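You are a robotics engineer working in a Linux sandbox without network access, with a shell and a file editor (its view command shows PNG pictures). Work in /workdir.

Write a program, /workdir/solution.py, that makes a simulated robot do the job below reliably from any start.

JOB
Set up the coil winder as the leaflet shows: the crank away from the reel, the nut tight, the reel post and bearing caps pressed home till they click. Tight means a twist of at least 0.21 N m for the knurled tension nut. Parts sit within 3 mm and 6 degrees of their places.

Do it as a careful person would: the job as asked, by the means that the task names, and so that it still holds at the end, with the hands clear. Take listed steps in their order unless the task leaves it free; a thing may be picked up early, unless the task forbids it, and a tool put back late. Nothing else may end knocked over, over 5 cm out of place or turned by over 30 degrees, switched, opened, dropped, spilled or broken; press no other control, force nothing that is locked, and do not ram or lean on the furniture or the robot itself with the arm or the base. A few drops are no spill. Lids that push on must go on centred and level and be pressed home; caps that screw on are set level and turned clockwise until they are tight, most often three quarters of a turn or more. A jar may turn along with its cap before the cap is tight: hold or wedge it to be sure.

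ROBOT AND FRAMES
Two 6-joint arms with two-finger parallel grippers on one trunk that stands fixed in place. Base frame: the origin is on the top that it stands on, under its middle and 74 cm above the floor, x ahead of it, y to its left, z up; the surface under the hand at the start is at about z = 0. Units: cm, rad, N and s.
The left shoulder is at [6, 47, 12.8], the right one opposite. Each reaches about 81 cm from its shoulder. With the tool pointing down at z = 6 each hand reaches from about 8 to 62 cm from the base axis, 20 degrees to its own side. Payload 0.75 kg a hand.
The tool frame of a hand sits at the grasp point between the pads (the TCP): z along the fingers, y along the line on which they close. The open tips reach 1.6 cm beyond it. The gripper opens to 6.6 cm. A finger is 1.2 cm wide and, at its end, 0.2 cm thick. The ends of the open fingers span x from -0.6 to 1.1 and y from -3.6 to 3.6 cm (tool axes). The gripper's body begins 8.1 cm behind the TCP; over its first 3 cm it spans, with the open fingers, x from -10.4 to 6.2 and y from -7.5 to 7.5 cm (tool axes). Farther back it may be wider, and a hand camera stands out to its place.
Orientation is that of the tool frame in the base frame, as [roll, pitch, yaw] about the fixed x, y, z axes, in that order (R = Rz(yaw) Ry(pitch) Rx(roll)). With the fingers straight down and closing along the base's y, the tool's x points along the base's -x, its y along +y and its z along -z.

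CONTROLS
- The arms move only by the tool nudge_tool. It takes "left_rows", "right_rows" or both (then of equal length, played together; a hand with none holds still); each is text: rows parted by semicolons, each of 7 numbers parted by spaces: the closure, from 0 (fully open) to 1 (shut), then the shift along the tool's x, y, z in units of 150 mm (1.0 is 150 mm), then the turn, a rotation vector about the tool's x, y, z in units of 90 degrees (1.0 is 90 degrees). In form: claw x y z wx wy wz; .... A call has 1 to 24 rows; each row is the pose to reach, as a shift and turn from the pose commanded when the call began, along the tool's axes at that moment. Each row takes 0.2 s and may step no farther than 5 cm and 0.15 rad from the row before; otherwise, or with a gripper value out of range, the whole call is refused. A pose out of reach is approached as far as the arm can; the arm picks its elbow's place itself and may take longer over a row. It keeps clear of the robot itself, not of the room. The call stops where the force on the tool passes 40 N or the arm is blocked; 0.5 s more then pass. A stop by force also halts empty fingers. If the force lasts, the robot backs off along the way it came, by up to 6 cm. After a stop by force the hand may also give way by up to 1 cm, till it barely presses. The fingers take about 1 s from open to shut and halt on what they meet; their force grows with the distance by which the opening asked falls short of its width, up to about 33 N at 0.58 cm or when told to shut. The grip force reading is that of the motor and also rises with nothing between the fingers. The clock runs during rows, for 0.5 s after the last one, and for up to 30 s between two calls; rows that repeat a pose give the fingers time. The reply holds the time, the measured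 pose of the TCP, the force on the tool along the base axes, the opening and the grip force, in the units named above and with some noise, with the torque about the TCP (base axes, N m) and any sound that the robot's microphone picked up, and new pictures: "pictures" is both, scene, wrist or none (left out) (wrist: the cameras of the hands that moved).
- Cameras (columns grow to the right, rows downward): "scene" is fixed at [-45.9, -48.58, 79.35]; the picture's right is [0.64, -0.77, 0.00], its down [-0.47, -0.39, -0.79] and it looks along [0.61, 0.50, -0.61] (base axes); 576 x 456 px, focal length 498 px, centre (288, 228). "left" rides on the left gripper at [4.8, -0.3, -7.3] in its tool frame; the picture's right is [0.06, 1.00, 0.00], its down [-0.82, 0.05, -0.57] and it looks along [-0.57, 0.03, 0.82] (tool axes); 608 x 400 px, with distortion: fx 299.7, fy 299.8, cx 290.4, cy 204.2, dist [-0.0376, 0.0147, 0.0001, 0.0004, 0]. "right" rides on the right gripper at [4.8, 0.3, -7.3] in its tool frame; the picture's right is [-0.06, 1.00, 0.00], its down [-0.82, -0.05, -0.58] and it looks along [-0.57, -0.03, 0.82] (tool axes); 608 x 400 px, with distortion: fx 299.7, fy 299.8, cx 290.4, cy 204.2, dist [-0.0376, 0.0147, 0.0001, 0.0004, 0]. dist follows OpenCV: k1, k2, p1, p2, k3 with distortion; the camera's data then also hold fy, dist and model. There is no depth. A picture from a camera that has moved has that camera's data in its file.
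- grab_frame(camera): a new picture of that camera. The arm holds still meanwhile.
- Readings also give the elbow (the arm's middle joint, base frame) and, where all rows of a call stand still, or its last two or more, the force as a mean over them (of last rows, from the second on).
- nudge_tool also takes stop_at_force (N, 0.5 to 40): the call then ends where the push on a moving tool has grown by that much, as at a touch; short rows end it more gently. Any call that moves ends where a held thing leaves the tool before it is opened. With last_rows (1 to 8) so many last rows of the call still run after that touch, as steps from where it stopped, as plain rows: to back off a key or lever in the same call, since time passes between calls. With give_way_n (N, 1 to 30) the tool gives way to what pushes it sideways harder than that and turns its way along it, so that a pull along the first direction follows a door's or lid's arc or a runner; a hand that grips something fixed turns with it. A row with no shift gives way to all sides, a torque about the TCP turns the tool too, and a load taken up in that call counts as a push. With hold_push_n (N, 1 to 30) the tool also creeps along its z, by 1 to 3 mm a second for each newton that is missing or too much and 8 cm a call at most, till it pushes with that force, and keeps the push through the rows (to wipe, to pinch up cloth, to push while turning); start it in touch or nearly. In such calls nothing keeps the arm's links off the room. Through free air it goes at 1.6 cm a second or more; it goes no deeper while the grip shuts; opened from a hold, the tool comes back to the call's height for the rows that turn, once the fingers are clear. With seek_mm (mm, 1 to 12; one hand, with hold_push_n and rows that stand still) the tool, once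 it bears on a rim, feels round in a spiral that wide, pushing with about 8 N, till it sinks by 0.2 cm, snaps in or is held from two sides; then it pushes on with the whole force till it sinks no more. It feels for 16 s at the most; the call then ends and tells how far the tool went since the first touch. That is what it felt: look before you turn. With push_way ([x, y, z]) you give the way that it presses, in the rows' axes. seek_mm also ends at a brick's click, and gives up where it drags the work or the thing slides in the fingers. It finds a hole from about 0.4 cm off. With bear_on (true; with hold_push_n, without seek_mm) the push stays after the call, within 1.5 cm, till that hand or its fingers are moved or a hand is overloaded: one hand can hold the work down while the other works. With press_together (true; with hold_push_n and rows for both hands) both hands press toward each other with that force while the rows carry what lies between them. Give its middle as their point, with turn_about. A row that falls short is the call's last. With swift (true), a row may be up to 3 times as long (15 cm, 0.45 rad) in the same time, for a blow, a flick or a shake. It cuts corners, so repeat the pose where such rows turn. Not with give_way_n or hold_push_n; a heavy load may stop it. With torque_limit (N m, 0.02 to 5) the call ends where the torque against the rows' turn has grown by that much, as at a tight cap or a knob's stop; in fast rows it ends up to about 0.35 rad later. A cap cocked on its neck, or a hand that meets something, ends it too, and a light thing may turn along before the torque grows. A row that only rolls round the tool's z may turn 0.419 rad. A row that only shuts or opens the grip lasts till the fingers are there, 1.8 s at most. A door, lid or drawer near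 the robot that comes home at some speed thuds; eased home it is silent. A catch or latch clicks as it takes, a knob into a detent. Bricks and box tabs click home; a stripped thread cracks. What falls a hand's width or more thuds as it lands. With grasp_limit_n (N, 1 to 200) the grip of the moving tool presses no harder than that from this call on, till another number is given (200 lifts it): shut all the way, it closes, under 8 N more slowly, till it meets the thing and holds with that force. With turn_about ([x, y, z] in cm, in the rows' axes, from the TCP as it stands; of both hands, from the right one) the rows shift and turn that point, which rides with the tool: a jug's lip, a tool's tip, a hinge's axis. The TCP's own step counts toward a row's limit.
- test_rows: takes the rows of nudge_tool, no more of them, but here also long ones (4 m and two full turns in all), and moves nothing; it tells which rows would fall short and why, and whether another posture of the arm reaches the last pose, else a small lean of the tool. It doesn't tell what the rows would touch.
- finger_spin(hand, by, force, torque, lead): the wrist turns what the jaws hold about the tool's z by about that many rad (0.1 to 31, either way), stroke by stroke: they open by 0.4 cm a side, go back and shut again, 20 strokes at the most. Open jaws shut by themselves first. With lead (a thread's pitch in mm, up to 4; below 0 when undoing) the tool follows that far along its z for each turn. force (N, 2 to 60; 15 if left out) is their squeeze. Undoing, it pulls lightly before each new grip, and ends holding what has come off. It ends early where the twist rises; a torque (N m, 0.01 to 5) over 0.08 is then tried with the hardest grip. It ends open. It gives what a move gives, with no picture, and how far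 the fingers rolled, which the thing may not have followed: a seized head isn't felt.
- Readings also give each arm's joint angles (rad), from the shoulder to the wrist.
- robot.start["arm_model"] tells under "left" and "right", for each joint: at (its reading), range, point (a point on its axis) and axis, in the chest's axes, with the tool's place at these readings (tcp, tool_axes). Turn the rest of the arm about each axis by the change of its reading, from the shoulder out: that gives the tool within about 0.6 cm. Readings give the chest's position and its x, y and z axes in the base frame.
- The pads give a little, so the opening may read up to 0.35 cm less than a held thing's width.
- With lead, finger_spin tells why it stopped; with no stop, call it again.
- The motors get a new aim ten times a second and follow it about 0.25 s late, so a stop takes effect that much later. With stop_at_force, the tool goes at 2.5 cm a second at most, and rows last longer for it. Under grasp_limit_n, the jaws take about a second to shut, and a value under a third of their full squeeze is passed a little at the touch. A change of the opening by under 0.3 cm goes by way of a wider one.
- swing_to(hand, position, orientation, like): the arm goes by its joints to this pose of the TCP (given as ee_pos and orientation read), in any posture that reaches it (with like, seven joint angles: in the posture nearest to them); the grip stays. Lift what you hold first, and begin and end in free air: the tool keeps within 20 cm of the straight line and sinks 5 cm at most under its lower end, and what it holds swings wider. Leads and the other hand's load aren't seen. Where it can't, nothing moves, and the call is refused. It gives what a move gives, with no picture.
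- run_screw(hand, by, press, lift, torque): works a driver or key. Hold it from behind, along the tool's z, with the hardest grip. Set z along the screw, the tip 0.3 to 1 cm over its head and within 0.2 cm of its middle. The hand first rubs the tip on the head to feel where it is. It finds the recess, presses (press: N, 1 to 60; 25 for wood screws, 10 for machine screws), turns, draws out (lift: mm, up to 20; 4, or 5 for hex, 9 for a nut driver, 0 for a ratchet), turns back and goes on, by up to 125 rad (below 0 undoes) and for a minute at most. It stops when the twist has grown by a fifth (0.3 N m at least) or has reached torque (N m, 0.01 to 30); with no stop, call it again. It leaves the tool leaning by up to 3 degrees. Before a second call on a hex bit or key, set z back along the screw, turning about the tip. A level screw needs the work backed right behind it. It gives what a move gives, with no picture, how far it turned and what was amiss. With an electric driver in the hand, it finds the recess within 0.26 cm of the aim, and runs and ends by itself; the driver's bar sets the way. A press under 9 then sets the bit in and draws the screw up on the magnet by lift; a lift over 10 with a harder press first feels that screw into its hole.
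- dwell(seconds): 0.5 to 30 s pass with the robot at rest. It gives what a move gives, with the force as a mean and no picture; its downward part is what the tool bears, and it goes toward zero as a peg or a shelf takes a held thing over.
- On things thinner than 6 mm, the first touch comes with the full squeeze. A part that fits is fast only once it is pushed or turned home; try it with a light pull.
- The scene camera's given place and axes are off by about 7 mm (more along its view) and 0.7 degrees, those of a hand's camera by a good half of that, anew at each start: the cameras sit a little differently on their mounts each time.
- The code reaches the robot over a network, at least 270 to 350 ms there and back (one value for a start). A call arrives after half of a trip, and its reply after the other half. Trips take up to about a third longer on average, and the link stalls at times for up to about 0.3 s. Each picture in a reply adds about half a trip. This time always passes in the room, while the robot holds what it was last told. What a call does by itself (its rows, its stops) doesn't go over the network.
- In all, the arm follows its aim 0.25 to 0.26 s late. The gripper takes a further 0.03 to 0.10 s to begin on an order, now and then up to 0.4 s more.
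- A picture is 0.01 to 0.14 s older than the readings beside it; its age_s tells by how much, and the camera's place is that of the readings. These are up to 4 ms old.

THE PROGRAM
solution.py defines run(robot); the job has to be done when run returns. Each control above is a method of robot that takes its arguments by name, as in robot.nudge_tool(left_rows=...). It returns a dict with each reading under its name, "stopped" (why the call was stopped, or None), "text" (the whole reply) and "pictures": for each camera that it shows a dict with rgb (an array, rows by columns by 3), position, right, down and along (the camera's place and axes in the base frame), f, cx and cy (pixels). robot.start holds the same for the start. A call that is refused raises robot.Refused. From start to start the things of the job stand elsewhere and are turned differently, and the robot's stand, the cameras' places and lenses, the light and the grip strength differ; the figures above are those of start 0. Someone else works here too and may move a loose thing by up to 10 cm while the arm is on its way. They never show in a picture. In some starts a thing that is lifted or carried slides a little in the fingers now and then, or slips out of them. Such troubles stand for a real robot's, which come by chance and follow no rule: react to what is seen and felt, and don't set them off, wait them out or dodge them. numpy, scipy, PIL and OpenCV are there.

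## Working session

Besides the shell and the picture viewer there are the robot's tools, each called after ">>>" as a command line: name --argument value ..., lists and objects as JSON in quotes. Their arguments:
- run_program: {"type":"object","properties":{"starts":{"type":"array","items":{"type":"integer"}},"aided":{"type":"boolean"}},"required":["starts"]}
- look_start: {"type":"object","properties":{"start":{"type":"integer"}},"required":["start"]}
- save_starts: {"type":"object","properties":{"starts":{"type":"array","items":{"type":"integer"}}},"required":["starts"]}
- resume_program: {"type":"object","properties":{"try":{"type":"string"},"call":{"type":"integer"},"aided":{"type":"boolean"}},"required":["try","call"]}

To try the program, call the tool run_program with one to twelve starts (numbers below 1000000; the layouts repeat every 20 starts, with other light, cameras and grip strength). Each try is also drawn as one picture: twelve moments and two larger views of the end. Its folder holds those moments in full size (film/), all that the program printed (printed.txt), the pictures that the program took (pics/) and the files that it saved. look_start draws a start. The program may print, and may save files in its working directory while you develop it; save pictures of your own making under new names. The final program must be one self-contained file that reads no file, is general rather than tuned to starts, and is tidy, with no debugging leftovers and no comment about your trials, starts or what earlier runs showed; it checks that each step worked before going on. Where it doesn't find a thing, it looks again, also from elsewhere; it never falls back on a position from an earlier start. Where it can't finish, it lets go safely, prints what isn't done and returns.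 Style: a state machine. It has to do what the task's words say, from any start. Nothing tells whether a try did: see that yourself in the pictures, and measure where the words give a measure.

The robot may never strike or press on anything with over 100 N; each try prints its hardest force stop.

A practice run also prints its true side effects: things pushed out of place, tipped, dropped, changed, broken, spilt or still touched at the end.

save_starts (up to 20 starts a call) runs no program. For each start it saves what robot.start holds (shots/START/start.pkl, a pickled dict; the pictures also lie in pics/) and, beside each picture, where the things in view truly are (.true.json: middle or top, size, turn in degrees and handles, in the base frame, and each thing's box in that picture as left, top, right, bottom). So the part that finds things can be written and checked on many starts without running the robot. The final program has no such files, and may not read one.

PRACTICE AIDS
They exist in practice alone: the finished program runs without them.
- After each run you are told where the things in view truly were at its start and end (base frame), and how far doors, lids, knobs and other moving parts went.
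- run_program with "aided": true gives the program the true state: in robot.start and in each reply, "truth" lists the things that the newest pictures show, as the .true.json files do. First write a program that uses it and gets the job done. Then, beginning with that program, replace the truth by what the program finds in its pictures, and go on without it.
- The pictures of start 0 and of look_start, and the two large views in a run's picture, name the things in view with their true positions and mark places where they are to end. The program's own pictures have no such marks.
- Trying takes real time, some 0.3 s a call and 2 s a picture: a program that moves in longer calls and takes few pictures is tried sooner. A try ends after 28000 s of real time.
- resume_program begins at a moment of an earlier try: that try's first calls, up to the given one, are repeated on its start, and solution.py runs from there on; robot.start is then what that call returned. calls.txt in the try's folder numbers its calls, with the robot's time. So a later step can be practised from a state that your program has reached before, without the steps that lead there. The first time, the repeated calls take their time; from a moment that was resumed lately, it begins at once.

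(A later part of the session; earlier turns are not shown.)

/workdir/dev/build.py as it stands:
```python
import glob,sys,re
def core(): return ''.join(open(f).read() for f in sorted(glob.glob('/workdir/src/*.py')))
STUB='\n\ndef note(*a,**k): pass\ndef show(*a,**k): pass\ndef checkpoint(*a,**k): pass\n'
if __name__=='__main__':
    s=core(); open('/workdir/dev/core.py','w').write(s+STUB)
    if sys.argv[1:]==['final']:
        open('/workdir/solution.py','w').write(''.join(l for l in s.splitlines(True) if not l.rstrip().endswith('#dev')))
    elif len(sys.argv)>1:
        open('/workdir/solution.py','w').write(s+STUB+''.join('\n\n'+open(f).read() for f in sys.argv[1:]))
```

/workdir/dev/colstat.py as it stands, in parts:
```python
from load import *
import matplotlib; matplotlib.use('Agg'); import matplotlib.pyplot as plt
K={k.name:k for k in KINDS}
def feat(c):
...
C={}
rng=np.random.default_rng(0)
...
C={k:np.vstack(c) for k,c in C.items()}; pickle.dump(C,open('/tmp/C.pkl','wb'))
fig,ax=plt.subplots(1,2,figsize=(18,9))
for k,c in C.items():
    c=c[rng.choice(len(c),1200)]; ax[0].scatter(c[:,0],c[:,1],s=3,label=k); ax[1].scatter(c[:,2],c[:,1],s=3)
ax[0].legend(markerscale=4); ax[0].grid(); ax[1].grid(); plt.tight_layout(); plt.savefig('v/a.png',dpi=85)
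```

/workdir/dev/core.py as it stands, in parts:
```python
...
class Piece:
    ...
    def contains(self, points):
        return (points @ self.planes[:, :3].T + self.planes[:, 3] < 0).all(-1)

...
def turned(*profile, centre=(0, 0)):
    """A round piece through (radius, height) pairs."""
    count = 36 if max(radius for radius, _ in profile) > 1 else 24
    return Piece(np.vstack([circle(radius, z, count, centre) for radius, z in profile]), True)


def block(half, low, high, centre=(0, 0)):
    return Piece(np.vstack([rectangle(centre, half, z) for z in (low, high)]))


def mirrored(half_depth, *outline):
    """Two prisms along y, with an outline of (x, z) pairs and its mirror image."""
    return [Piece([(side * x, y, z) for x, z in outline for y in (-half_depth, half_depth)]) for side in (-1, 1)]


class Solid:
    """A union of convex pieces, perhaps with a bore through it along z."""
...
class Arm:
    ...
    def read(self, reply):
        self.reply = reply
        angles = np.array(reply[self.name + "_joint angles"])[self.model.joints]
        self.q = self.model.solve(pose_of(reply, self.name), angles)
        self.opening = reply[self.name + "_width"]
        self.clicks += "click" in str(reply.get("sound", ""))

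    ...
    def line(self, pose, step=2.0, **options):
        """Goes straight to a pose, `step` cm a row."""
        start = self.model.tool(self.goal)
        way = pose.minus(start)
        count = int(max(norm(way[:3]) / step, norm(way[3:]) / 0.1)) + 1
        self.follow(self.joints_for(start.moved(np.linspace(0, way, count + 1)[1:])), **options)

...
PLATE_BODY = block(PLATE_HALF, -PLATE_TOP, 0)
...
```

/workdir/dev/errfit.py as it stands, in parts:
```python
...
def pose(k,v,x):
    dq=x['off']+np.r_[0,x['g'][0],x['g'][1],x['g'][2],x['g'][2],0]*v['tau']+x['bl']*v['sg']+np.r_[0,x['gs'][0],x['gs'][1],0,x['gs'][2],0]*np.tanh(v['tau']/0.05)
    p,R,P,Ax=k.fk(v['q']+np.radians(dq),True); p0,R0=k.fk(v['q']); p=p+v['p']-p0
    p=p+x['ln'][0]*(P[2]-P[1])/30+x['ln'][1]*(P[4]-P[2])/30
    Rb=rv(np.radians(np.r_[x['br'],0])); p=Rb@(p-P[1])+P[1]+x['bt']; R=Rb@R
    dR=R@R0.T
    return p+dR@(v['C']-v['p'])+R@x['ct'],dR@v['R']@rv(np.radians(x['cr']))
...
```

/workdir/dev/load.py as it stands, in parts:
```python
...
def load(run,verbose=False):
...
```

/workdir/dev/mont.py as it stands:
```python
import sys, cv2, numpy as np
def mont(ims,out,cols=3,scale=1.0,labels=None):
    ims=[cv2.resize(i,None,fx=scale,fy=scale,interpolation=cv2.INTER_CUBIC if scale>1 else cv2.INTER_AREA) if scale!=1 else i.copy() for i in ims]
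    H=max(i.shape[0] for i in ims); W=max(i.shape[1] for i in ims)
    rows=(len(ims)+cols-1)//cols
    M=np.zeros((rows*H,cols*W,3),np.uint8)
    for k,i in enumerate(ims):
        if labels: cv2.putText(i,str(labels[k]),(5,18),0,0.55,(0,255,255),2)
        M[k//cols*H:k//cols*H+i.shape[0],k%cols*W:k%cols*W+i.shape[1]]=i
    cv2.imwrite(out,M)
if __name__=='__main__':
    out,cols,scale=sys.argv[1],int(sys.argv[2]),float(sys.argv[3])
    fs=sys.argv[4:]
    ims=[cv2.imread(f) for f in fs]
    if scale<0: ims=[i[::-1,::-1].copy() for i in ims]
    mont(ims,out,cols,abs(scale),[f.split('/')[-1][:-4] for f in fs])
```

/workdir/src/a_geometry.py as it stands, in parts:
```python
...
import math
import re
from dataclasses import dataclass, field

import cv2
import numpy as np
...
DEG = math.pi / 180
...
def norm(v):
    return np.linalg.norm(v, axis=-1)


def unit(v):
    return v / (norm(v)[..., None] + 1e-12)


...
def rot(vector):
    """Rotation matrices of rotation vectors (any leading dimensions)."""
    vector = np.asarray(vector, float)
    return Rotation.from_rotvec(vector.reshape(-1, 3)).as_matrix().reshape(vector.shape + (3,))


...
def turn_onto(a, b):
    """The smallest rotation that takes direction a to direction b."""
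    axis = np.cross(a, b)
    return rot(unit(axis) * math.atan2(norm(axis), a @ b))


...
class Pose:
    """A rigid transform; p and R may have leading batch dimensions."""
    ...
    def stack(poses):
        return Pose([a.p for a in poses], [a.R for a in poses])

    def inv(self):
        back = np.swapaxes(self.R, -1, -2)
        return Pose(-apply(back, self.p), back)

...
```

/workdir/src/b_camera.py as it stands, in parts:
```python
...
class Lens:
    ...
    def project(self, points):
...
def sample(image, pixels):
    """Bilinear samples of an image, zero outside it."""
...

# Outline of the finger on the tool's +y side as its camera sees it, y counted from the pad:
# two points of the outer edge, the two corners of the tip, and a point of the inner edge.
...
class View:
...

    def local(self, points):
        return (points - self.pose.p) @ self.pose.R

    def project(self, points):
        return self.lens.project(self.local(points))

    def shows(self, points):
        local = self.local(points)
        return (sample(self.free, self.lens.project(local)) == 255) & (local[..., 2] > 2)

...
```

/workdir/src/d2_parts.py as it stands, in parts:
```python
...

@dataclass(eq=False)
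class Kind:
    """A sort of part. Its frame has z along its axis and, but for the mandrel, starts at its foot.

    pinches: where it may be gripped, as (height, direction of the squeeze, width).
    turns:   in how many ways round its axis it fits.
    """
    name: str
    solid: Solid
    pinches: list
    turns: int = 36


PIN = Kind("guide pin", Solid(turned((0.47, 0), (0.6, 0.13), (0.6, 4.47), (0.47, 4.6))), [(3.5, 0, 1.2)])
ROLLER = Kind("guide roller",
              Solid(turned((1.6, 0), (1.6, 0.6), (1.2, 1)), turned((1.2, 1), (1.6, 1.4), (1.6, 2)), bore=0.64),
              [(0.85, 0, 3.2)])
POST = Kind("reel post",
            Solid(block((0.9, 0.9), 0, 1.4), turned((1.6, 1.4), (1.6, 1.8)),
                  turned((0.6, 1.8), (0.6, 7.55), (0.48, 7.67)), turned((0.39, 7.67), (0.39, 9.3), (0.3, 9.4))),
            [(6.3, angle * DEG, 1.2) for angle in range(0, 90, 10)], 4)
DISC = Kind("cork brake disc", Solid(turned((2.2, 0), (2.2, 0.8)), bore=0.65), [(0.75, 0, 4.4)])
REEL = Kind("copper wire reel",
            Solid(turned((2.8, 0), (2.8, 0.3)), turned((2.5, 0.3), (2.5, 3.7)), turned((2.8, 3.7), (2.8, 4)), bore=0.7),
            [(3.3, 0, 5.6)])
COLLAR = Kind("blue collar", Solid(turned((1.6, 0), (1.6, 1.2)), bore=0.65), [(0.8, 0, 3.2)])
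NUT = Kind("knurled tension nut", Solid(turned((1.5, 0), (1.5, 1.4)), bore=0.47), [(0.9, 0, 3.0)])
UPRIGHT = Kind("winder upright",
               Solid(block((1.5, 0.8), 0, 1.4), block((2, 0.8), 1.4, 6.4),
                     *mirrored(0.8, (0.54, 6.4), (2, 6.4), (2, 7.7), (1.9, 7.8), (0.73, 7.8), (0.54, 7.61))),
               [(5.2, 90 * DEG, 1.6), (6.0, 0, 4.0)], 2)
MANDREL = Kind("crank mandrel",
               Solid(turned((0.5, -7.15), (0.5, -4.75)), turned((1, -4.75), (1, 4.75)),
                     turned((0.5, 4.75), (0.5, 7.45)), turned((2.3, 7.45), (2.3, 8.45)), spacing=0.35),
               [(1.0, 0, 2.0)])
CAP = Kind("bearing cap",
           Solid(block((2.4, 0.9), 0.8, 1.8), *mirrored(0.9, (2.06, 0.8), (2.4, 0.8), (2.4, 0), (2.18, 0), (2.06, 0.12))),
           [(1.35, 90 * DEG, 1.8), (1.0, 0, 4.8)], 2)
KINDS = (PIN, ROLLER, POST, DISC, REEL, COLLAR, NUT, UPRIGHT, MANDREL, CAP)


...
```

View /workdir/v/a.png

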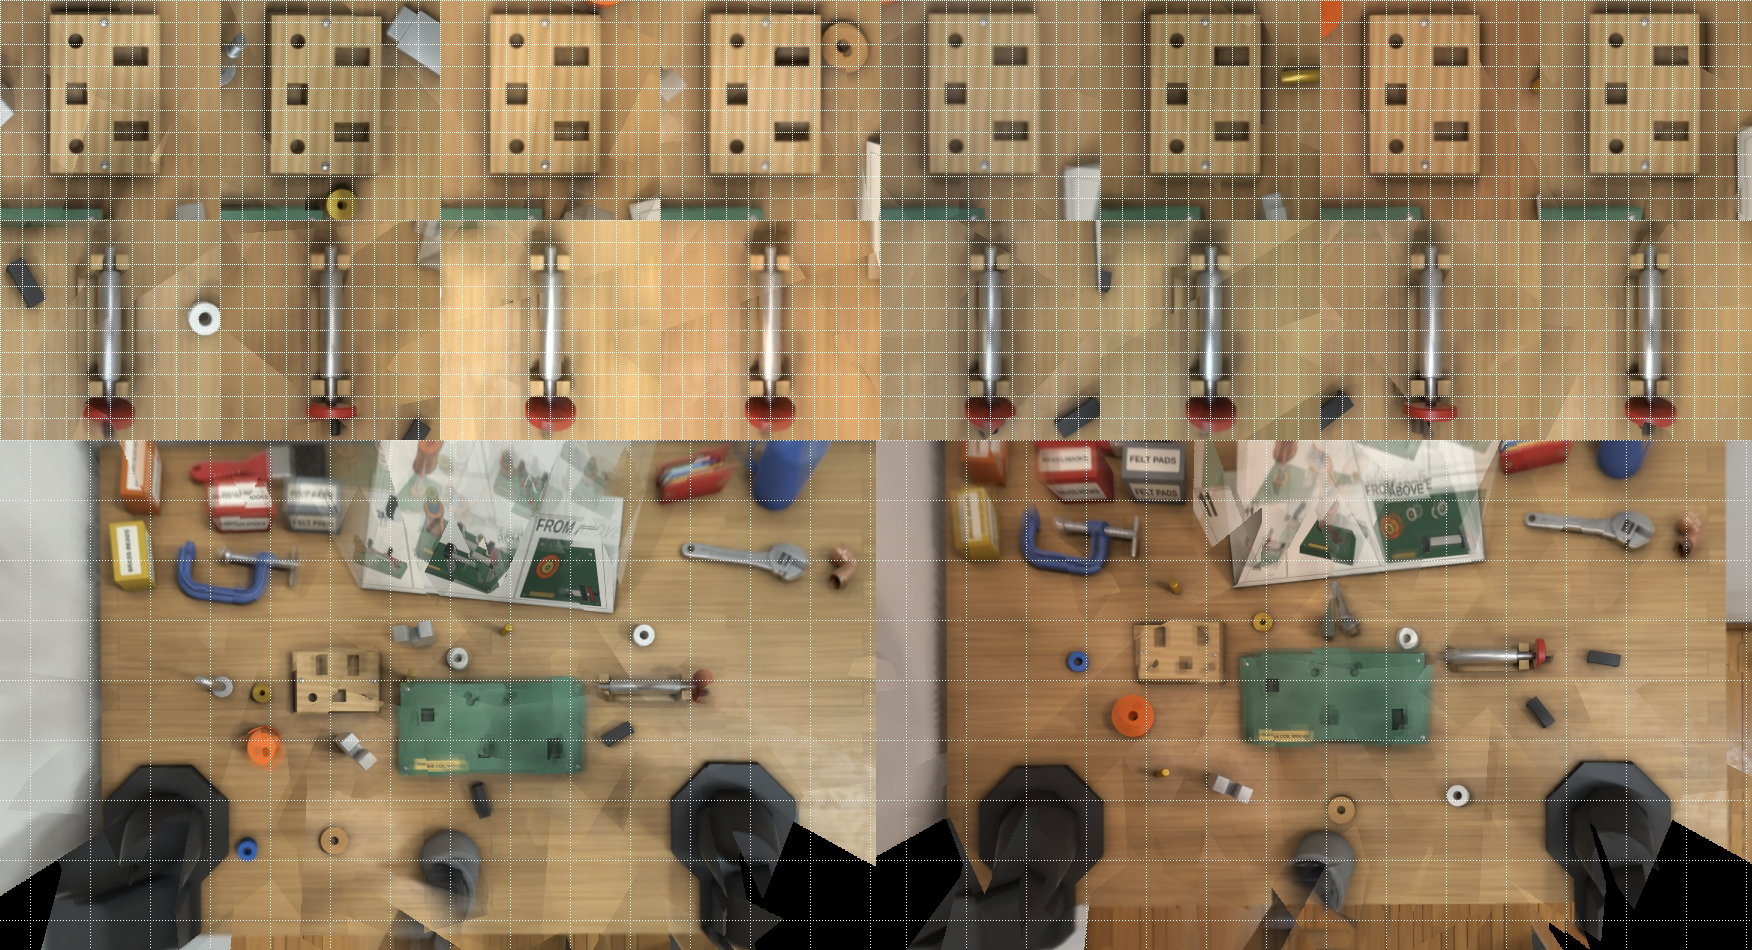

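```bash
cd /workdir; python3 - <<'E'
s=open('dev/colstat.py').read()
s=s.replace("import matplotlib; matplotlib.use('Agg'); import matplotlib.pyplot as plt\n","")
s=s[:s.index('fig,ax')]+'''
T=[]
for k,c in C.items():
    im=np.full((300,600,3),255,np.uint8)
    for j,(i0,lo,sc) in enumerate([(0,-1.5,100),(2,-2,100)]):
        for g in np.arange(-3,3,.5):
            x=int((g-lo)*sc); y=int(150-g*80)
            if 0<=x<300: cv2.line(im,(x+300*j,0),(x+300*j,300),(150,150,150) if g==0 else (225,225,225))
            cv2.line(im,(0,y),(600,y),(150,150,150) if g==0 else (225,225,225))
        for cc,col in((C['wood'],(120,200,250)),(c,(200,0,0))):
            cc=cc[rng.choice(len(cc),3000)]; im[np.clip(150-cc[:,1]*80,0,299).astype(int),np.clip((cc[:,i0]-lo)*sc,0,299).astype(int)+300*j]=col
    cv2.putText(im,k,(5,15),0,.5,(0,0,0)); T.append(im); print(k,np.percentile(c,[10,50,90],axis=0).T.round(2).tolist())
mont(T,'v/b.png',3)
'''
open('dev/colstat.py','w').write(s)
E
./py dev/colstat.py
```

```text
20 left [170. 141. 100.] [0.182 0.324 5.004] plate [-0.462 -0.169  0.077]
20 right [154. 128.  92.] [0.165 0.318 4.913] plate [-0.524 -0.136 -0.084]
22 left [156. 132.  94.] [0.163 0.317 4.942] plate [-0.468 -0.145 -0.014]
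22 right [165. 130.  87.] [0.214 0.368 4.927] plate [-0.536 -0.132 -0.14 ]
25 left [182. 146.  99.] [0.215 0.36  5.037] plate [-0.453 -0.15   0.026]
25 right [195. 159. 107.] [0.193 0.37  5.118] plate [-0.525 -0.137 -0.094]
8 left [176. 142.  99.] [0.205 0.335 5.011] plate [-0.457 -0.147  0.026]
8 right [186. 141.  90.] [0.259 0.409 5.004] plate [-0.528 -0.134 -0.114]
30 left [148. 123.  92.] [0.169 0.272 4.875] plate [-0.479 -0.149  0.03 ]
30 right [149. 123.  88.] [0.171 0.306 4.875] plate [-0.521 -0.138 -0.096]
33 left [134. 108.  76.] [0.196 0.336 4.754] plate [-0.476 -0.138 -0.009]
33 right [150. 126.  88.] [0.152 0.323 4.898] plate [-0.532 -0.133 -0.127]
37 left [155. 115.  78.] [0.274 0.358 4.812] plate [-0.482 -0.148  0.024]
37 right [159. 126.  88.] [0.207 0.335 4.898] plate [-0.53  -0.14  -0.094]
39 left [154. 125.  88.] [0.195 0.326 4.89 ] plate [-0.465 -0.141  0.058]
39 right [154. 124.  85.] [0.195 0.352 4.883] plate [-0.515 -0.137 -0.112]
wood [[-0.16, 0.0, 0.04], [-0.15, 0.0, 0.06], [-0.38, 0.01, 0.21]]
winder upright [[-0.21, -0.14, -0.06], [-0.31, -0.2, -0.12], [-0.45, -0.23, 0.14]]
cork brake disc [[0.04, 0.05, 0.08], [0.05, 0.08, 0.11], [-0.5, 0.04, 0.16]]
copper wire reel [[0.31, 0.44, 0.49], [0.11, 0.34, 0.47], [-0.72, -0.2, -0.02]]
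blue collar [[-0.7, -0.61, -0.31], [-0.86, -0.81, -0.68], [-1.17, -0.36, -0.17]]
guide pin [[-0.03, 0.13, 0.19], [0.39, 0.64, 0.78], [-0.66, -0.39, -0.05]]
guide roller [[-0.2, -0.19, -0.13], [-0.32, -0.29, -0.2], [-0.45, 0.36, 0.58]]
bearing cap [[-0.22, -0.2, -0.17], [-0.36, -0.34, -0.3], [-0.92, -0.69, -0.4]]
reel post [[-0.19, -0.12, -0.01], [-0.31, -0.22, -0.05], [-0.44, -0.26, 0.15]]
knurled tension nut [[-0.04, -0.0, 0.11], [0.33, 0.46, 0.73], [-0.59, -0.03, 0.29]]
```

View /workdir/v/b.png

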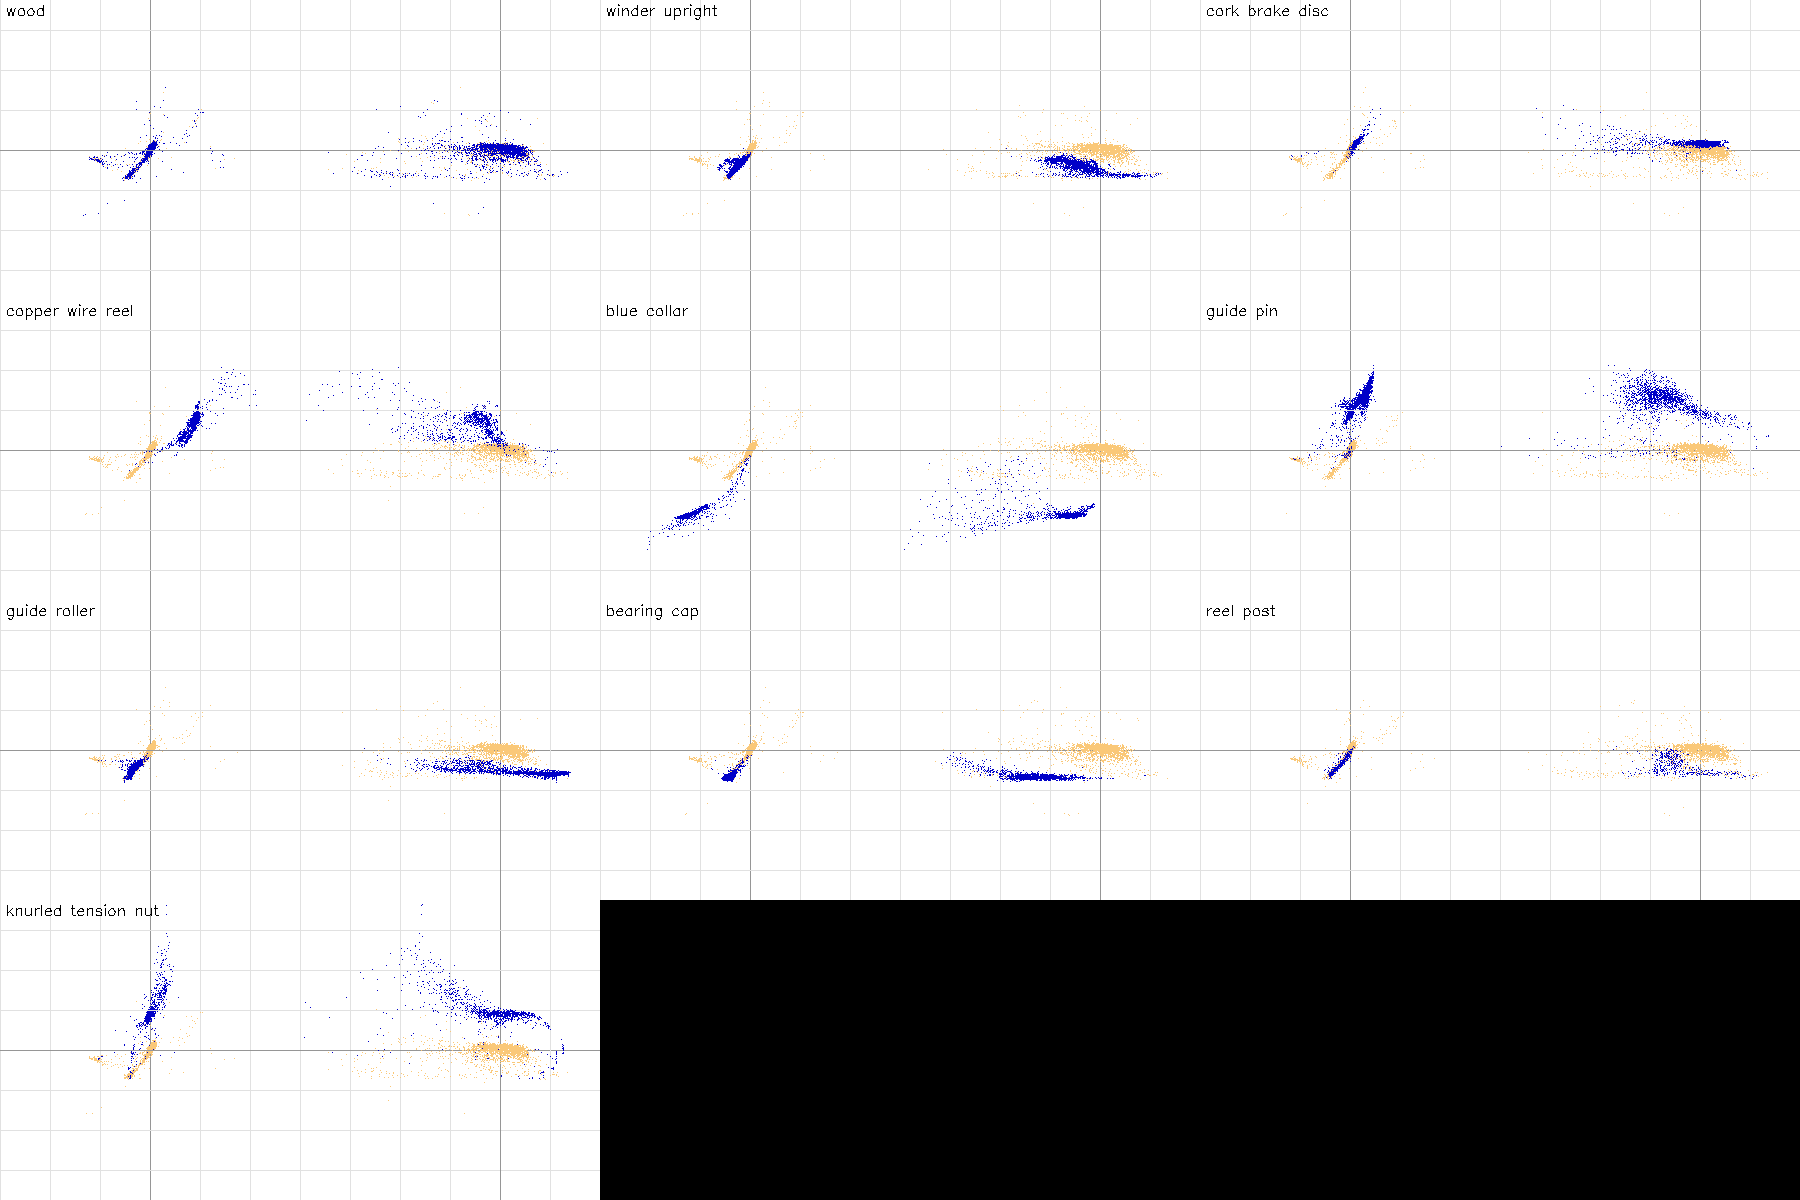

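```bash
cd /workdir; for s in 7 8; do awk '/==/{if(n)print n,c; n=$4" "$5; c=0} /enter/{c++} END{print n,c}' runs/013_start$s/notes.txt | tr '\n' ';'; echo; done; grep -A24 "== reel post" runs/013_start7/notes.txt | grep -E "held|enter|seek" | cut -c1-170;  grep -A22 "== winder up" runs/013_start7/notes.txt | grep -E "held|enter|seek" | cut -c1-120; ./py - <<'E'
import json,glob
for s in (2,10,13,17):
    seen=set()
    for f in glob.glob(f'/workdir/shots/{s}/pics/*.true.json'):
        d=json.load(open(f)); d=d if isinstance(d,list) else d.get('things',d)
        for t in d:
            if t.get('tilt',0)>3 and t['name'] not in seen: seen.add(t['name']); print(s,{k:v for k,v in t.items() if k!='box'})
E
```

```text
guide pin 1;guide pin 8;guide roller 2;guide roller 1;reel post 8;cork brake 2;copper wire 1;blue collar 1;winder upright 5;winder upright 2;crank mandrel 1;bearing cap 1;bearing cap 1;knurled tension 0;
guide pin 7;guide pin 7;guide roller 2;guide roller 1;reel post 1;cork brake 1;copper wire 1;blue collar 1;winder upright 1;winder upright 4;crank mandrel 1;bearing cap 1;bearing cap 1;knurled tension 1;
124 250s held 0.86 110 [-0.37 -0.28 -0.11 -0.16  0.52 -0.04] plate 1.00 22 [-0.05 -0.35 -0.11 -0.12 -0.01 -0.05] [28.63  8.41  9.76] ([29.0, 8.4, 9.9], 1.0, 1)
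129 256s   enter [ 0.81 -1.12 12.8  -0.59 -0.22 -0.12] [3.8, -5.3, 11.6] 1.13 []
130 257s   enter [ 1.09 -1.44 12.78 -0.69 -0.27 -0.11] [4.0, -7.9, 11.2] 1.09 []
131 258s   enter [ 1.09 -1.34 12.78 -0.69 -0.28  0.  ] [4.4, -6.3, 11.4] 1.09 []
132 259s   enter [ 0.89 -1.04 12.78 -0.68 -0.28  0.12] [6.1, -8.8, 11.0] 1.09 []
133 260s   enter [ 0.82 -1.09 12.53 -0.75 -0.52  0.08] [6.8, -9.4, 9.3] 1.09 []
134 261s   enter [ 0.09 -0.61 12.83 -0.83 -0.49  0.02] [3.7, -4.1, 4.9] 1.09 []
135 262s   enter [-0.27 -0.33 12.85 -0.76 -0.38 -0.22] [1.9, -4.3, 8.9] 1.09 []
136 263s   enter [-0.37 -0.34 12.85 -0.77 -0.38 -0.27] [4.8, -8.3, 9.8] 1.09 []
137 280s   seek [ 3.29 -3.67  7.77 -1.18 -0.02 -0.75] [-5.5, 7.2, 9.5] 1.14 []
223 419s held 0.98 99 [-0.56 -0.05 -1.91 -0.78 -0.48 -0.13] plate 1.00 96 [-0.03  0.19  0.19 -0.15  0.15 -0.06] [24.17 -
228 424s   enter [ 1.1  -1.18 12.79 -0.37 -0.34  0.09] [0.3, 1.0, 4.5] 1.55 []
229 425s   enter [ 1.1  -0.98 12.59 -0.37 -0.34  0.09] [0.1, 1.3, 4.2] 1.55 []
230 426s   enter [ 0.98 -0.77 12.43 -0.25 -0.23  0.2 ] [-0.7, 3.8, -0.2] 1.55 []
231 428s   enter [ 0.78 -0.47 12.33 -0.25 -0.24  0.32] [3.6, -9.8, 0.9] 1.55 []
232 428s   enter [ 0.46  0.2  10.22 -0.19 -0.3   0.33] [6.3, -15.3, -0.5] 1.55 []
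247 455s held 0.93 151 [-0.43  0.09 -0.03 -0.23 -0.65 -0.29] plate 1.00 35 [-0.07  0.21  0.41  0.22  0.18 -0.04] [ 24.66
252 461s   enter [-0.05 -1.07 10.79 -0.3  -0.1  -0.16] [3.2, -8.9, 2.2] 3.96 []
253 462s   enter [-0.18 -0.03  9.52 -0.11 -0.    0.08] [8.6, -25.3, 0.8] 3.96 []
2 {'name': 'winder upright', 'centre': [43.9, 38.4, 0.8], 'size': [1.6, 4.0, 7.8], 'yaw': -34.0, 'tilt': 90, 'foot_top_z': [0.0, 1.6]}
2 {'name': 'crank mandrel', 'centre': [33.1, -19.1, 3.0], 'size': [17.4, 4.6, 4.6], 'yaw': -90.0, 'tilt': 8, 'foot_top_z': [0.4, 5.6]}
2 {'name': 'guide pin', 'centre': [11.5, 34.6, 0.6], 'size': [1.2, 1.2, 4.6], 'yaw': 11.0, 'tilt': 90, 'foot_top_z': [-0.1, 1.3]}
10 {'name': 'winder upright', 'centre': [22.0, 20.8, 2.0], 'size': [1.6, 4.0, 7.8], 'yaw': -179.0, 'tilt': 90, 'foot_top_z': [0.0, 4.0]}
10 {'name': 'crank mandrel', 'centre': [33.1, -29.1, 3.0], 'size': [17.4, 4.6, 4.6], 'yaw': -90.0, 'tilt': 8, 'foot_top_z': [0.4, 5.6]}
13 {'name': 'winder upright', 'centre': [40.9, 14.7, 2.0], 'size': [1.6, 4.0, 7.8], 'yaw': 10.0, 'tilt': 90, 'foot_top_z': [0.0, 4.0]}
13 {'name': 'crank mandrel', 'centre': [33.1, -24.1, 3.0], 'size': [17.4, 4.6, 4.6], 'yaw': -90.0, 'tilt': 8, 'foot_top_z': [0.4, 5.6]}
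13 {'name': 'guide pin', 'centre': [43.6, 30.3, 0.6], 'size': [1.2, 1.2, 4.6], 'yaw': -86.0, 'tilt': 90, 'foot_top_z': [-0.1, 1.3]}
17 {'name': 'crank mandrel', 'centre': [33.1, -29.1, 3.0], 'size': [17.4, 4.6, 4.6], 'yaw': -90.0, 'tilt': 8, 'foot_top_z': [0.4, 5.6]}
17 {'name': 'reel post', 'centre': [41.6, -3.5, 1.1], 'size': [3.2, 3.2, 9.4], 'yaw': 67.0, 'tilt': 99, 'foot_top_z': [-1.4, 3.7]}
```

```bash
cd /workdir; grep -A24 "== guide pin" runs/013_start8/notes.txt | grep -vE "down|look|closed" | cut -c1-150 | head -42
```

```text
22 71s == guide pin left -0.75 1.20 2.80 lean 0.00 t 0.48
31 88s held 1.00 25 [-0.18  0.6  -0.46  0.31  1.47 -0.01] plate 1.00 47 [-0.03  0.23  0.05 -0.14 -0.09 -0.09] [31.52  1.36  6.49] ([31.3, 1.7, 6.8], -
32 89s   2.80 [ 1.13  1.57 24.5   0.84  0.3   0.24] [10.0, -18.8, -1.0] 1.07 []
33 90s   2.40 [ 0.28 -1.04 23.76 -0.09  0.05  0.08] [10.5, -18.3, -0.4] 1.07 []
34 92s   2.10 [ 0.77  0.66 20.2   0.06 -0.2   0.12] [7.8, -16.1, 0.2] 1.07 []
35 93s   1.85 [-0.38 -0.74 19.77 -0.3   0.04 -0.16] [0.7, 0.9, 0.9] 1.07 []
36 94s   enter [-0.84  1.35 12.82 -0.12 -0.13 -0.1 ] [3.9, -7.1, 5.4] 1.07 []
37 95s   enter [-0.7   1.24 14.22 -0.03 -0.07 -0.12] [-6.8, 15.2, -1.2] 1.07 []
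38 96s   enter [-0.2   0.24 14.33 -0.03 -0.07 -0.13] [-8.3, 14.8, -0.5] 1.07 []
39 97s   enter [ 0.19 -0.65 14.83 -0.03 -0.06 -0.03] [-9.1, 15.1, -1.4] 1.07 []
40 98s   enter [ 0.64 -1.43 13.23 -0.27 -0.22 -0.11] [2.2, -5.9, 3.9] 1.07 []
41 100s   enter [-0.52 -1.08 12.55 -0.18 -0.03 -0.01] [-0.9, 1.6, 1.2] 1.07 []
42 101s   enter [-0.77 -0.72 12.45 -0.09  0.03 -0.13] [-1.1, 0.8, -0.3] 1.07 []
43 102s   0.70 [ 0.1  -1.09 11.55 -0.19 -0.04 -0.12] [0.1, -0.5, 3.8] 1.07 []
44 103s   0 [ 0.87 -1.09  4.65 -0.24  0.05 -0.07] [0.4, -1.1, 3.4] 1.07 []
45 104s   -0.40 [ 0.88 -0.9   1.25 -0.24  0.04 -0.05] [0.0, -1.6, 4.3] 1.07 []
46 105s   -0.90 [ 0.94 -1.26 -3.26 -0.29  0.   -0.13] [1.6, -3.7, 7.8] 1.07 []
47 106s   relax [ 0.52 -0.81 -3.2   0.01 -0.14 -0.14] [1.4, -1.0, -4.8] 1.07 []
48 108s   open [ 0.42 -0.61 -3.    0.01 -0.14 -0.14] [5.3, -9.4, -1.4] 2.17 []
49 110s placed 0.85 [ 0.08 -0.19 -2.52  0.05  0.28  0.02] [31.55  1.41  3.1 ] ([31.4, 1.6, 3.1], -71.0, 0)
49 110s == guide pin left 0.19 1.20 2.80 lean 10.00 t 1.05
58 129s held 1.00 14 [ 0.03 -0.14  0.3  -0.42 -2.41 -0.09] plate 1.00 103 [ 0.24 -0.11  0.55  0.15 -0.15 -0.08] [31.47 -5.43  6.58] ([31.2, -5.1, 6.1]
59 130s   2.80 [ 1.65  0.54 24.6   0.32  0.28  0.05] [9.9, -21.1, -1.0] 1.03 []
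60 132s   2.40 [ 0.35 -0.44 24.51  0.14 -0.1   0.23] [8.2, -19.5, -1.1] 1.03 []
61 133s   2.10 [-1.14 -0.94 19.79 -0.17  0.06 -0.08] [8.6, -20.6, -0.5] 1.03 []
62 134s   1.85 [-0.01  0.28 19.44 -0.02 -0.1  -0.03] [2.6, -5.6, -0.3] 1.03 []
63 135s   enter [ 0.71 -0.32 15.86 -0.15 -0.22 -0.05] [-1.1, 0.2, 4.2] 1.03 []
64 136s   enter [ 0.07 -0.   13.76 -0.1  -0.03 -0.01] [-0.7, 2.6, 1.6] 1.03 []
65 137s   enter [ 0.01  0.05 13.55 -0.01  0.05 -0.02] [-1.6, 2.6, 2.0] 1.03 []
66 138s   enter [ 0.01  0.05 13.35 -0.01  0.05 -0.02] [-0.7, 1.5, 0.1] 1.03 []
67 140s   enter [ 0.06  0.22 13.23  0.07 -0.04  0.01] [-0.7, 1.6, 0.6] 1.03 []
68 141s   enter [ 0.12  0.07 12.64 -0.    0.05  0.15] [2.7, -4.1, 2.7] 1.03 []
69 142s   enter [ 0.34  0.05 11.64 -0.02 -0.11 -0.03] [6.7, -11.8, 0.7] 1.03 []
70 143s   0.70 [ 0.37  0.03  7.69 -0.29 -0.06  0.08] [-4.3, 8.1, -2.3] 1.03 []
71 144s   0 [ 0.56  0.07  4.7  -0.38 -0.14  0.1 ] [1.7, -1.1, 6.1] 1.03 []
72 146s   -0.40 [ 1.64 -1.69  4.06 -0.79 -0.43  0.35] [-1.9, 4.8, 6.0] 1.03 []
73 146s   -0.90 [ 1.87 -1.9   4.09 -0.92 -0.47  0.18] [-2.0, 5.1, 11.9] 1.03 []
74 148s   relax [ 1.16 -1.36  4.14 -0.54 -0.14  0.02] [-5.2, 9.9, -3.0] 1.04 []
75 150s   open [ 1.91 -1.05  4.4  -0.43 -0.34  0.13] [2.3, -3.4, 0.9] 2.15 []
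76 151s placed 0.88 [-0.57  0.53 -2.2  -0.35  0.27 -0.01] [31.53 -5.63  3.16] ([31.4, -5.4, 3.1], 34.0, 0)
```

```bash
cd /workdir; ./py - <<'E'
from lg import *
fs=sorted(glob.glob('/workdir/runs/013_start8/dbg/*held*'))
mont([cv2.imread(f)[200:700,380:880] for f in fs],'v/a.jpg',5,0.7,[os.path.basename(f)[:14] for f in fs])
E
```

```text
(no output)
```

View /workdir/v/a.jpg

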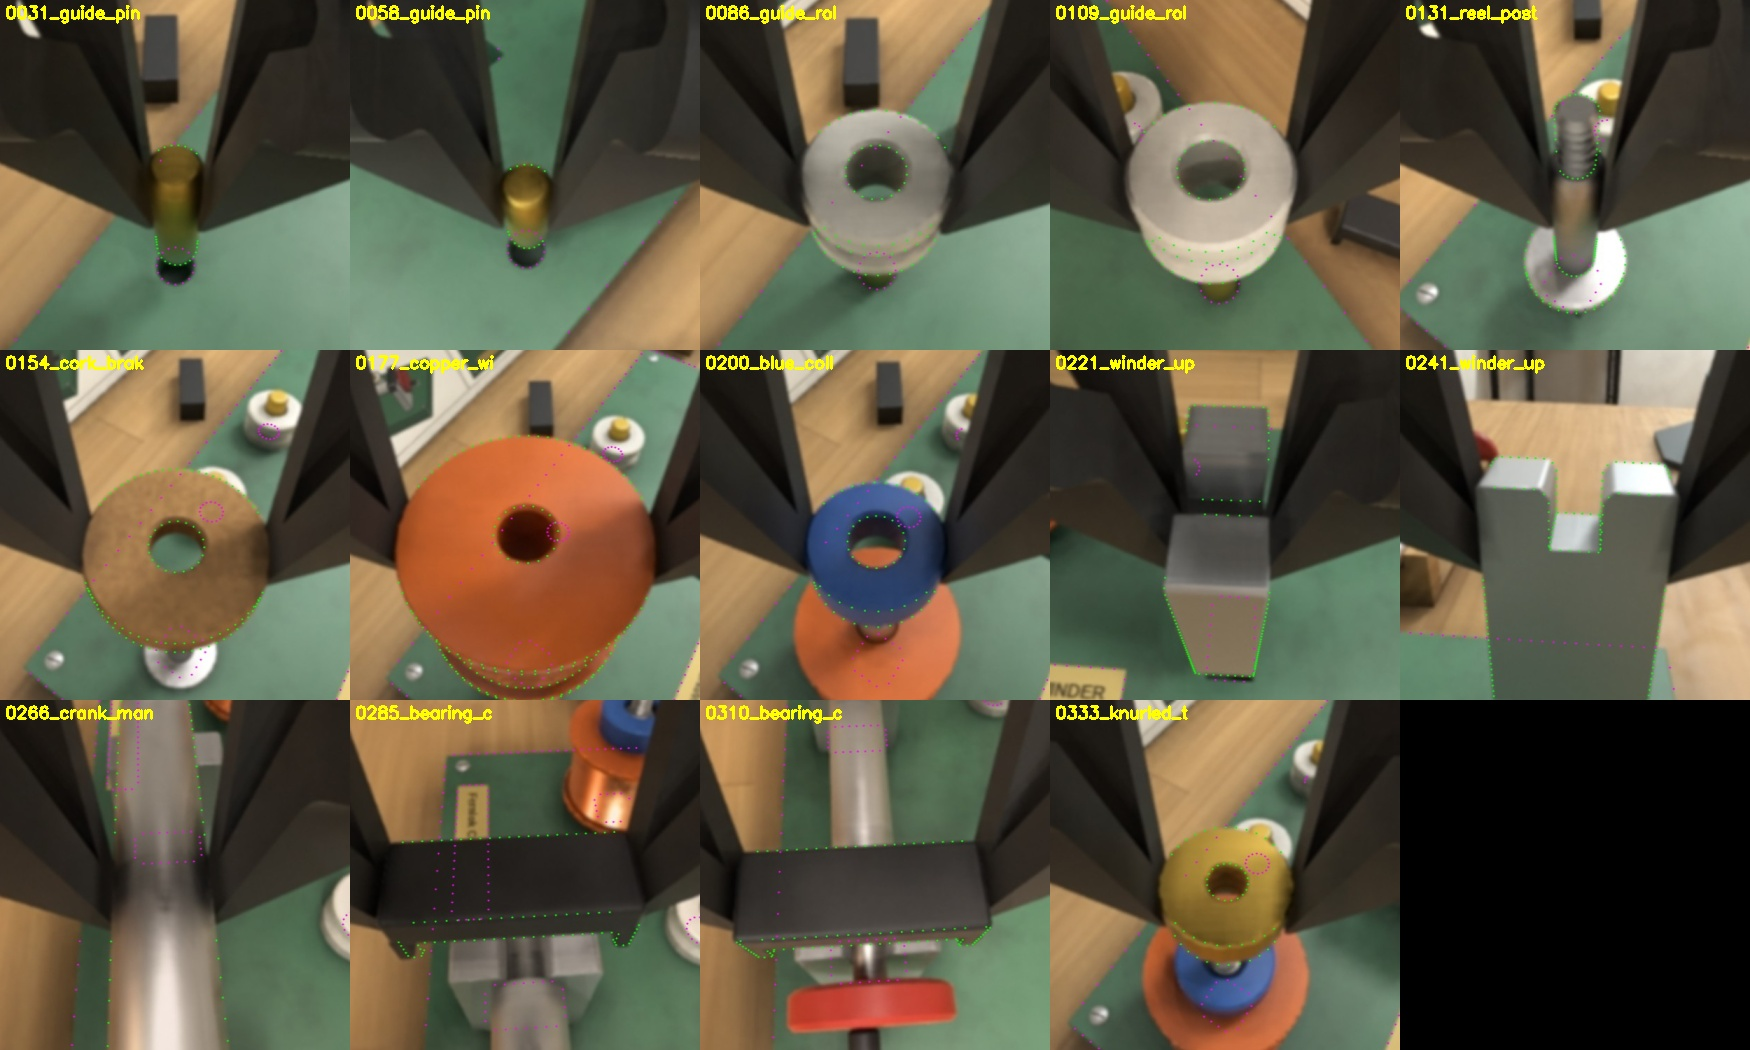

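```bash
cd /workdir; python3 - <<'E'
import re
p='src/d2_parts.py'; s=open(p).read()
a=s.index('@dataclass(eq=False)\nclass Kind'); b=s.index('@dataclass(eq=False)\nclass Part')
s=s[:a]+'''@dataclass(eq=False)
class Kind:
    """A sort of part. Its frame has z along its axis and, but for the mandrel, starts at its foot.

    pinches: where it may be gripped, as (height, direction of the squeeze, width).
    ups:     the directions that point up when it rests on a level floor, as it is fitted first.
    turns:   in how many ways round its axis it fits.
    """
    name: str
    count: int
    colour: str
    solid: Solid
    pinches: list
    ups: tuple = (Z, X)
    turns: int = 36

    def resting(self, up, place, yaw=0.0):
        """Its pose on the floor point `place`."""
        turn = rot(yaw * Z) @ (rot(math.pi * X) if up[2] == -1 else turn_onto(up, Z))
        middle = turn @ self.solid.middle
        return Pose(np.subtract(place, [middle[0], middle[1], (self.solid.corners @ up).min()]), turn)


PIN = Kind("guide pin", 2, "brass",
           Solid(turned((0.47, 0), (0.6, 0.13), (0.6, 4.47), (0.47, 4.6))), [(3.5, 0, 1.2)])
ROLLER = Kind("guide roller", 2, "white",
              Solid(turned((1.6, 0), (1.6, 0.6), (1.2, 1)), turned((1.2, 1), (1.6, 1.4), (1.6, 2)), bore=0.64),
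              [(0.85, 0, 3.2)])
POST = Kind("reel post", 1, "grey",
            Solid(block((0.9, 0.9), 0, 1.4), turned((1.6, 1.4), (1.6, 1.8)),
                  turned((0.6, 1.8), (0.6, 7.55), (0.48, 7.67)), turned((0.39, 7.67), (0.39, 9.3), (0.3, 9.4))),
            [(6.3, angle * DEG, 1.2) for angle in range(0, 90, 10)], (Z, unit(X - 0.161 * Z)), 4)
DISC = Kind("cork brake disc", 1, "cork", Solid(turned((2.2, 0), (2.2, 0.8)), bore=0.65), [(0.75, 0, 4.4)])
REEL = Kind("copper wire reel", 1, "orange",
            Solid(turned((2.8, 0), (2.8, 0.3)), turned((2.5, 0.3), (2.5, 3.7)), turned((2.8, 3.7), (2.8, 4)), bore=0.7),
            [(3.3, 0, 5.6)])
COLLAR = Kind("blue collar", 1, "blue", Solid(turned((1.6, 0), (1.6, 1.2)), bore=0.65), [(0.8, 0, 3.2)])
NUT = Kind("knurled tension nut", 1, "brass", Solid(turned((1.5, 0), (1.5, 1.4)), bore=0.47), [(0.9, 0, 3.0)])
UPRIGHT = Kind("winder upright", 2, "grey",
               Solid(block((1.5, 0.8), 0, 1.6), block((2, 0.8), 1.6, 6.4),
                     *mirrored(0.8, (0.54, 6.4), (2, 6.4), (2, 7.7), (1.9, 7.8), (0.73, 7.8), (0.54, 7.61))),
               [(5.2, 90 * DEG, 1.6), (6.0, 0, 4.0)], (Z, Y, X, -Z), 2)
MANDREL = Kind("crank mandrel", 1, "grey",
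               Solid(turned((0.5, -7.15), (0.5, -4.75)), turned((1, -4.75), (1, 4.75)),
                     turned((0.5, 4.75), (0.5, 7.45)), turned((2.3, 7.45), (2.3, 8.45)), spacing=0.35),
               [(1.0, 0, 2.0)], (unit(X + 0.107 * Z),))
CAP = Kind("bearing cap", 2, "black",
           Solid(block((2.4, 0.9), 0.8, 1.8), *mirrored(0.9, (2.06, 0.8), (2.4, 0.8), (2.4, 0), (2.18, 0), (2.06, 0.12))),
           [(1.35, 90 * DEG, 1.8), (1.0, 0, 4.8)], (Z, Y, -Z, X), 2)
KINDS = (PIN, ROLLER, POST, DISC, REEL, COLLAR, NUT, UPRIGHT, MANDREL, CAP)


'''+s[b:]
open(p,'w').write(s)
p='src/b_camera.py'; s=open(p).read()
s=s.replace('''# Outline of the finger on''','''def ramp(value, low, high):
    return np.clip((value - low) / (high - low), 0, 1)


def tones(rgb):
    """Redness, yellowness and brightness as logarithms, which light and colour cast only shift."""
    red, green, blue = np.moveaxis(np.log(rgb.astype(np.float32) + 8), -1, 0)
    return np.stack([red - green, green - blue, green], -1)


def colour_maps(image, wood):
    """How well each pixel suits each material, from 0 to 255; `wood` holds the bench top's tones."""
    red, yellow, light = np.moveaxis(tones(image) - wood, -1, 0)
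    blue = ramp(yellow, -0.45, -0.6)
    green = ramp(red - 0.65 * np.minimum(yellow, 0), -0.17, -0.3)
    grey = ramp(yellow, -0.08, -0.2) * (1 - blue) * (1 - green)
    brass = ramp(yellow - np.maximum(red, 0), 0.14, 0.26)
    orange = ramp(red - 0.25 * yellow, 0.14, 0.24)
    plain = (1 - brass) * (1 - orange)
    maps = dict(blue=blue, green=green, grey=grey, brass=brass, orange=orange,
                white=grey * ramp(light, -0.4, 0.25), black=grey * ramp(light, 0, -0.5),
                cork=plain * ramp(red + yellow, 0, 0.16),
                wood=plain * (1 - grey) * (1 - blue) * (1 - green) * ramp(light, -1.2, -0.8))
    return {name: (255 * share).astype(np.uint8) for name, share in maps.items()}


# Outline of the finger on''')
s=s.replace('''    def local(self, points):''','''    @cached_property
    def colours(self):
        return colour_maps(self.image, self.arm.wood)

    def local(self, points):''')
open(p,'w').write(s)
p='src/a_geometry.py'; s=open(p).read()
s=s.replace("import re\nfrom dataclasses import dataclass, field\n","from dataclasses import dataclass\nfrom functools import cached_property\n")
open(p,'w').write(s)
E
python3 dev/build.py; cat >> dev/load.py <<'E'
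def ds(s):
    d=pickle.load(open(f'/workdir/dev/d{s}.pkl','rb')); d.W=[]
    for a in d.arms.values():
        W=[v for v in d.V if v.arm is a][:21]; d.W+=W
        g=np.stack(np.meshgrid(np.arange(5,42.),np.arange(-50,50.),[0]),-1).reshape(-1,3); g=g[~PLATE_BODY.contains(d.plate.pose.inv()(g+Z))]
        a.wood=np.median(tones(np.vstack([sample(v.image,v.project(g))[v.shows(g)] for v in W])),0)
    return d
E
cat > /tmp/t.py <<'E'
from load import *
T=[]
for s in(22,37,25):
  d=ds(s)
  for c,h in(('cork',.8),('grey',1.6),('wood',0)):
    t=time.time(); g=np.stack(np.broadcast_arrays(np.arange(60,-6,-.25)[:,None],np.arange(70,-70,-.25),h),-1); num=den=0
    for v in d.W:
        loc=v.local(g); px=v.lens.project(loc); w=(sample(v.free,px)==255)*(loc[...,2]>2)*(30/norm(loc))**2; num=num+w*sample(v.colours[c],px); den=den+w
    T.append(cv2.cvtColor((num/(den+1e-3)).astype(np.uint8),cv2.COLOR_GRAY2BGR))
print(time.time()-t)
mont(T,'v/a.jpg',3)
E
./py /tmp/t.py
```

```text
0.4413278102874756
```

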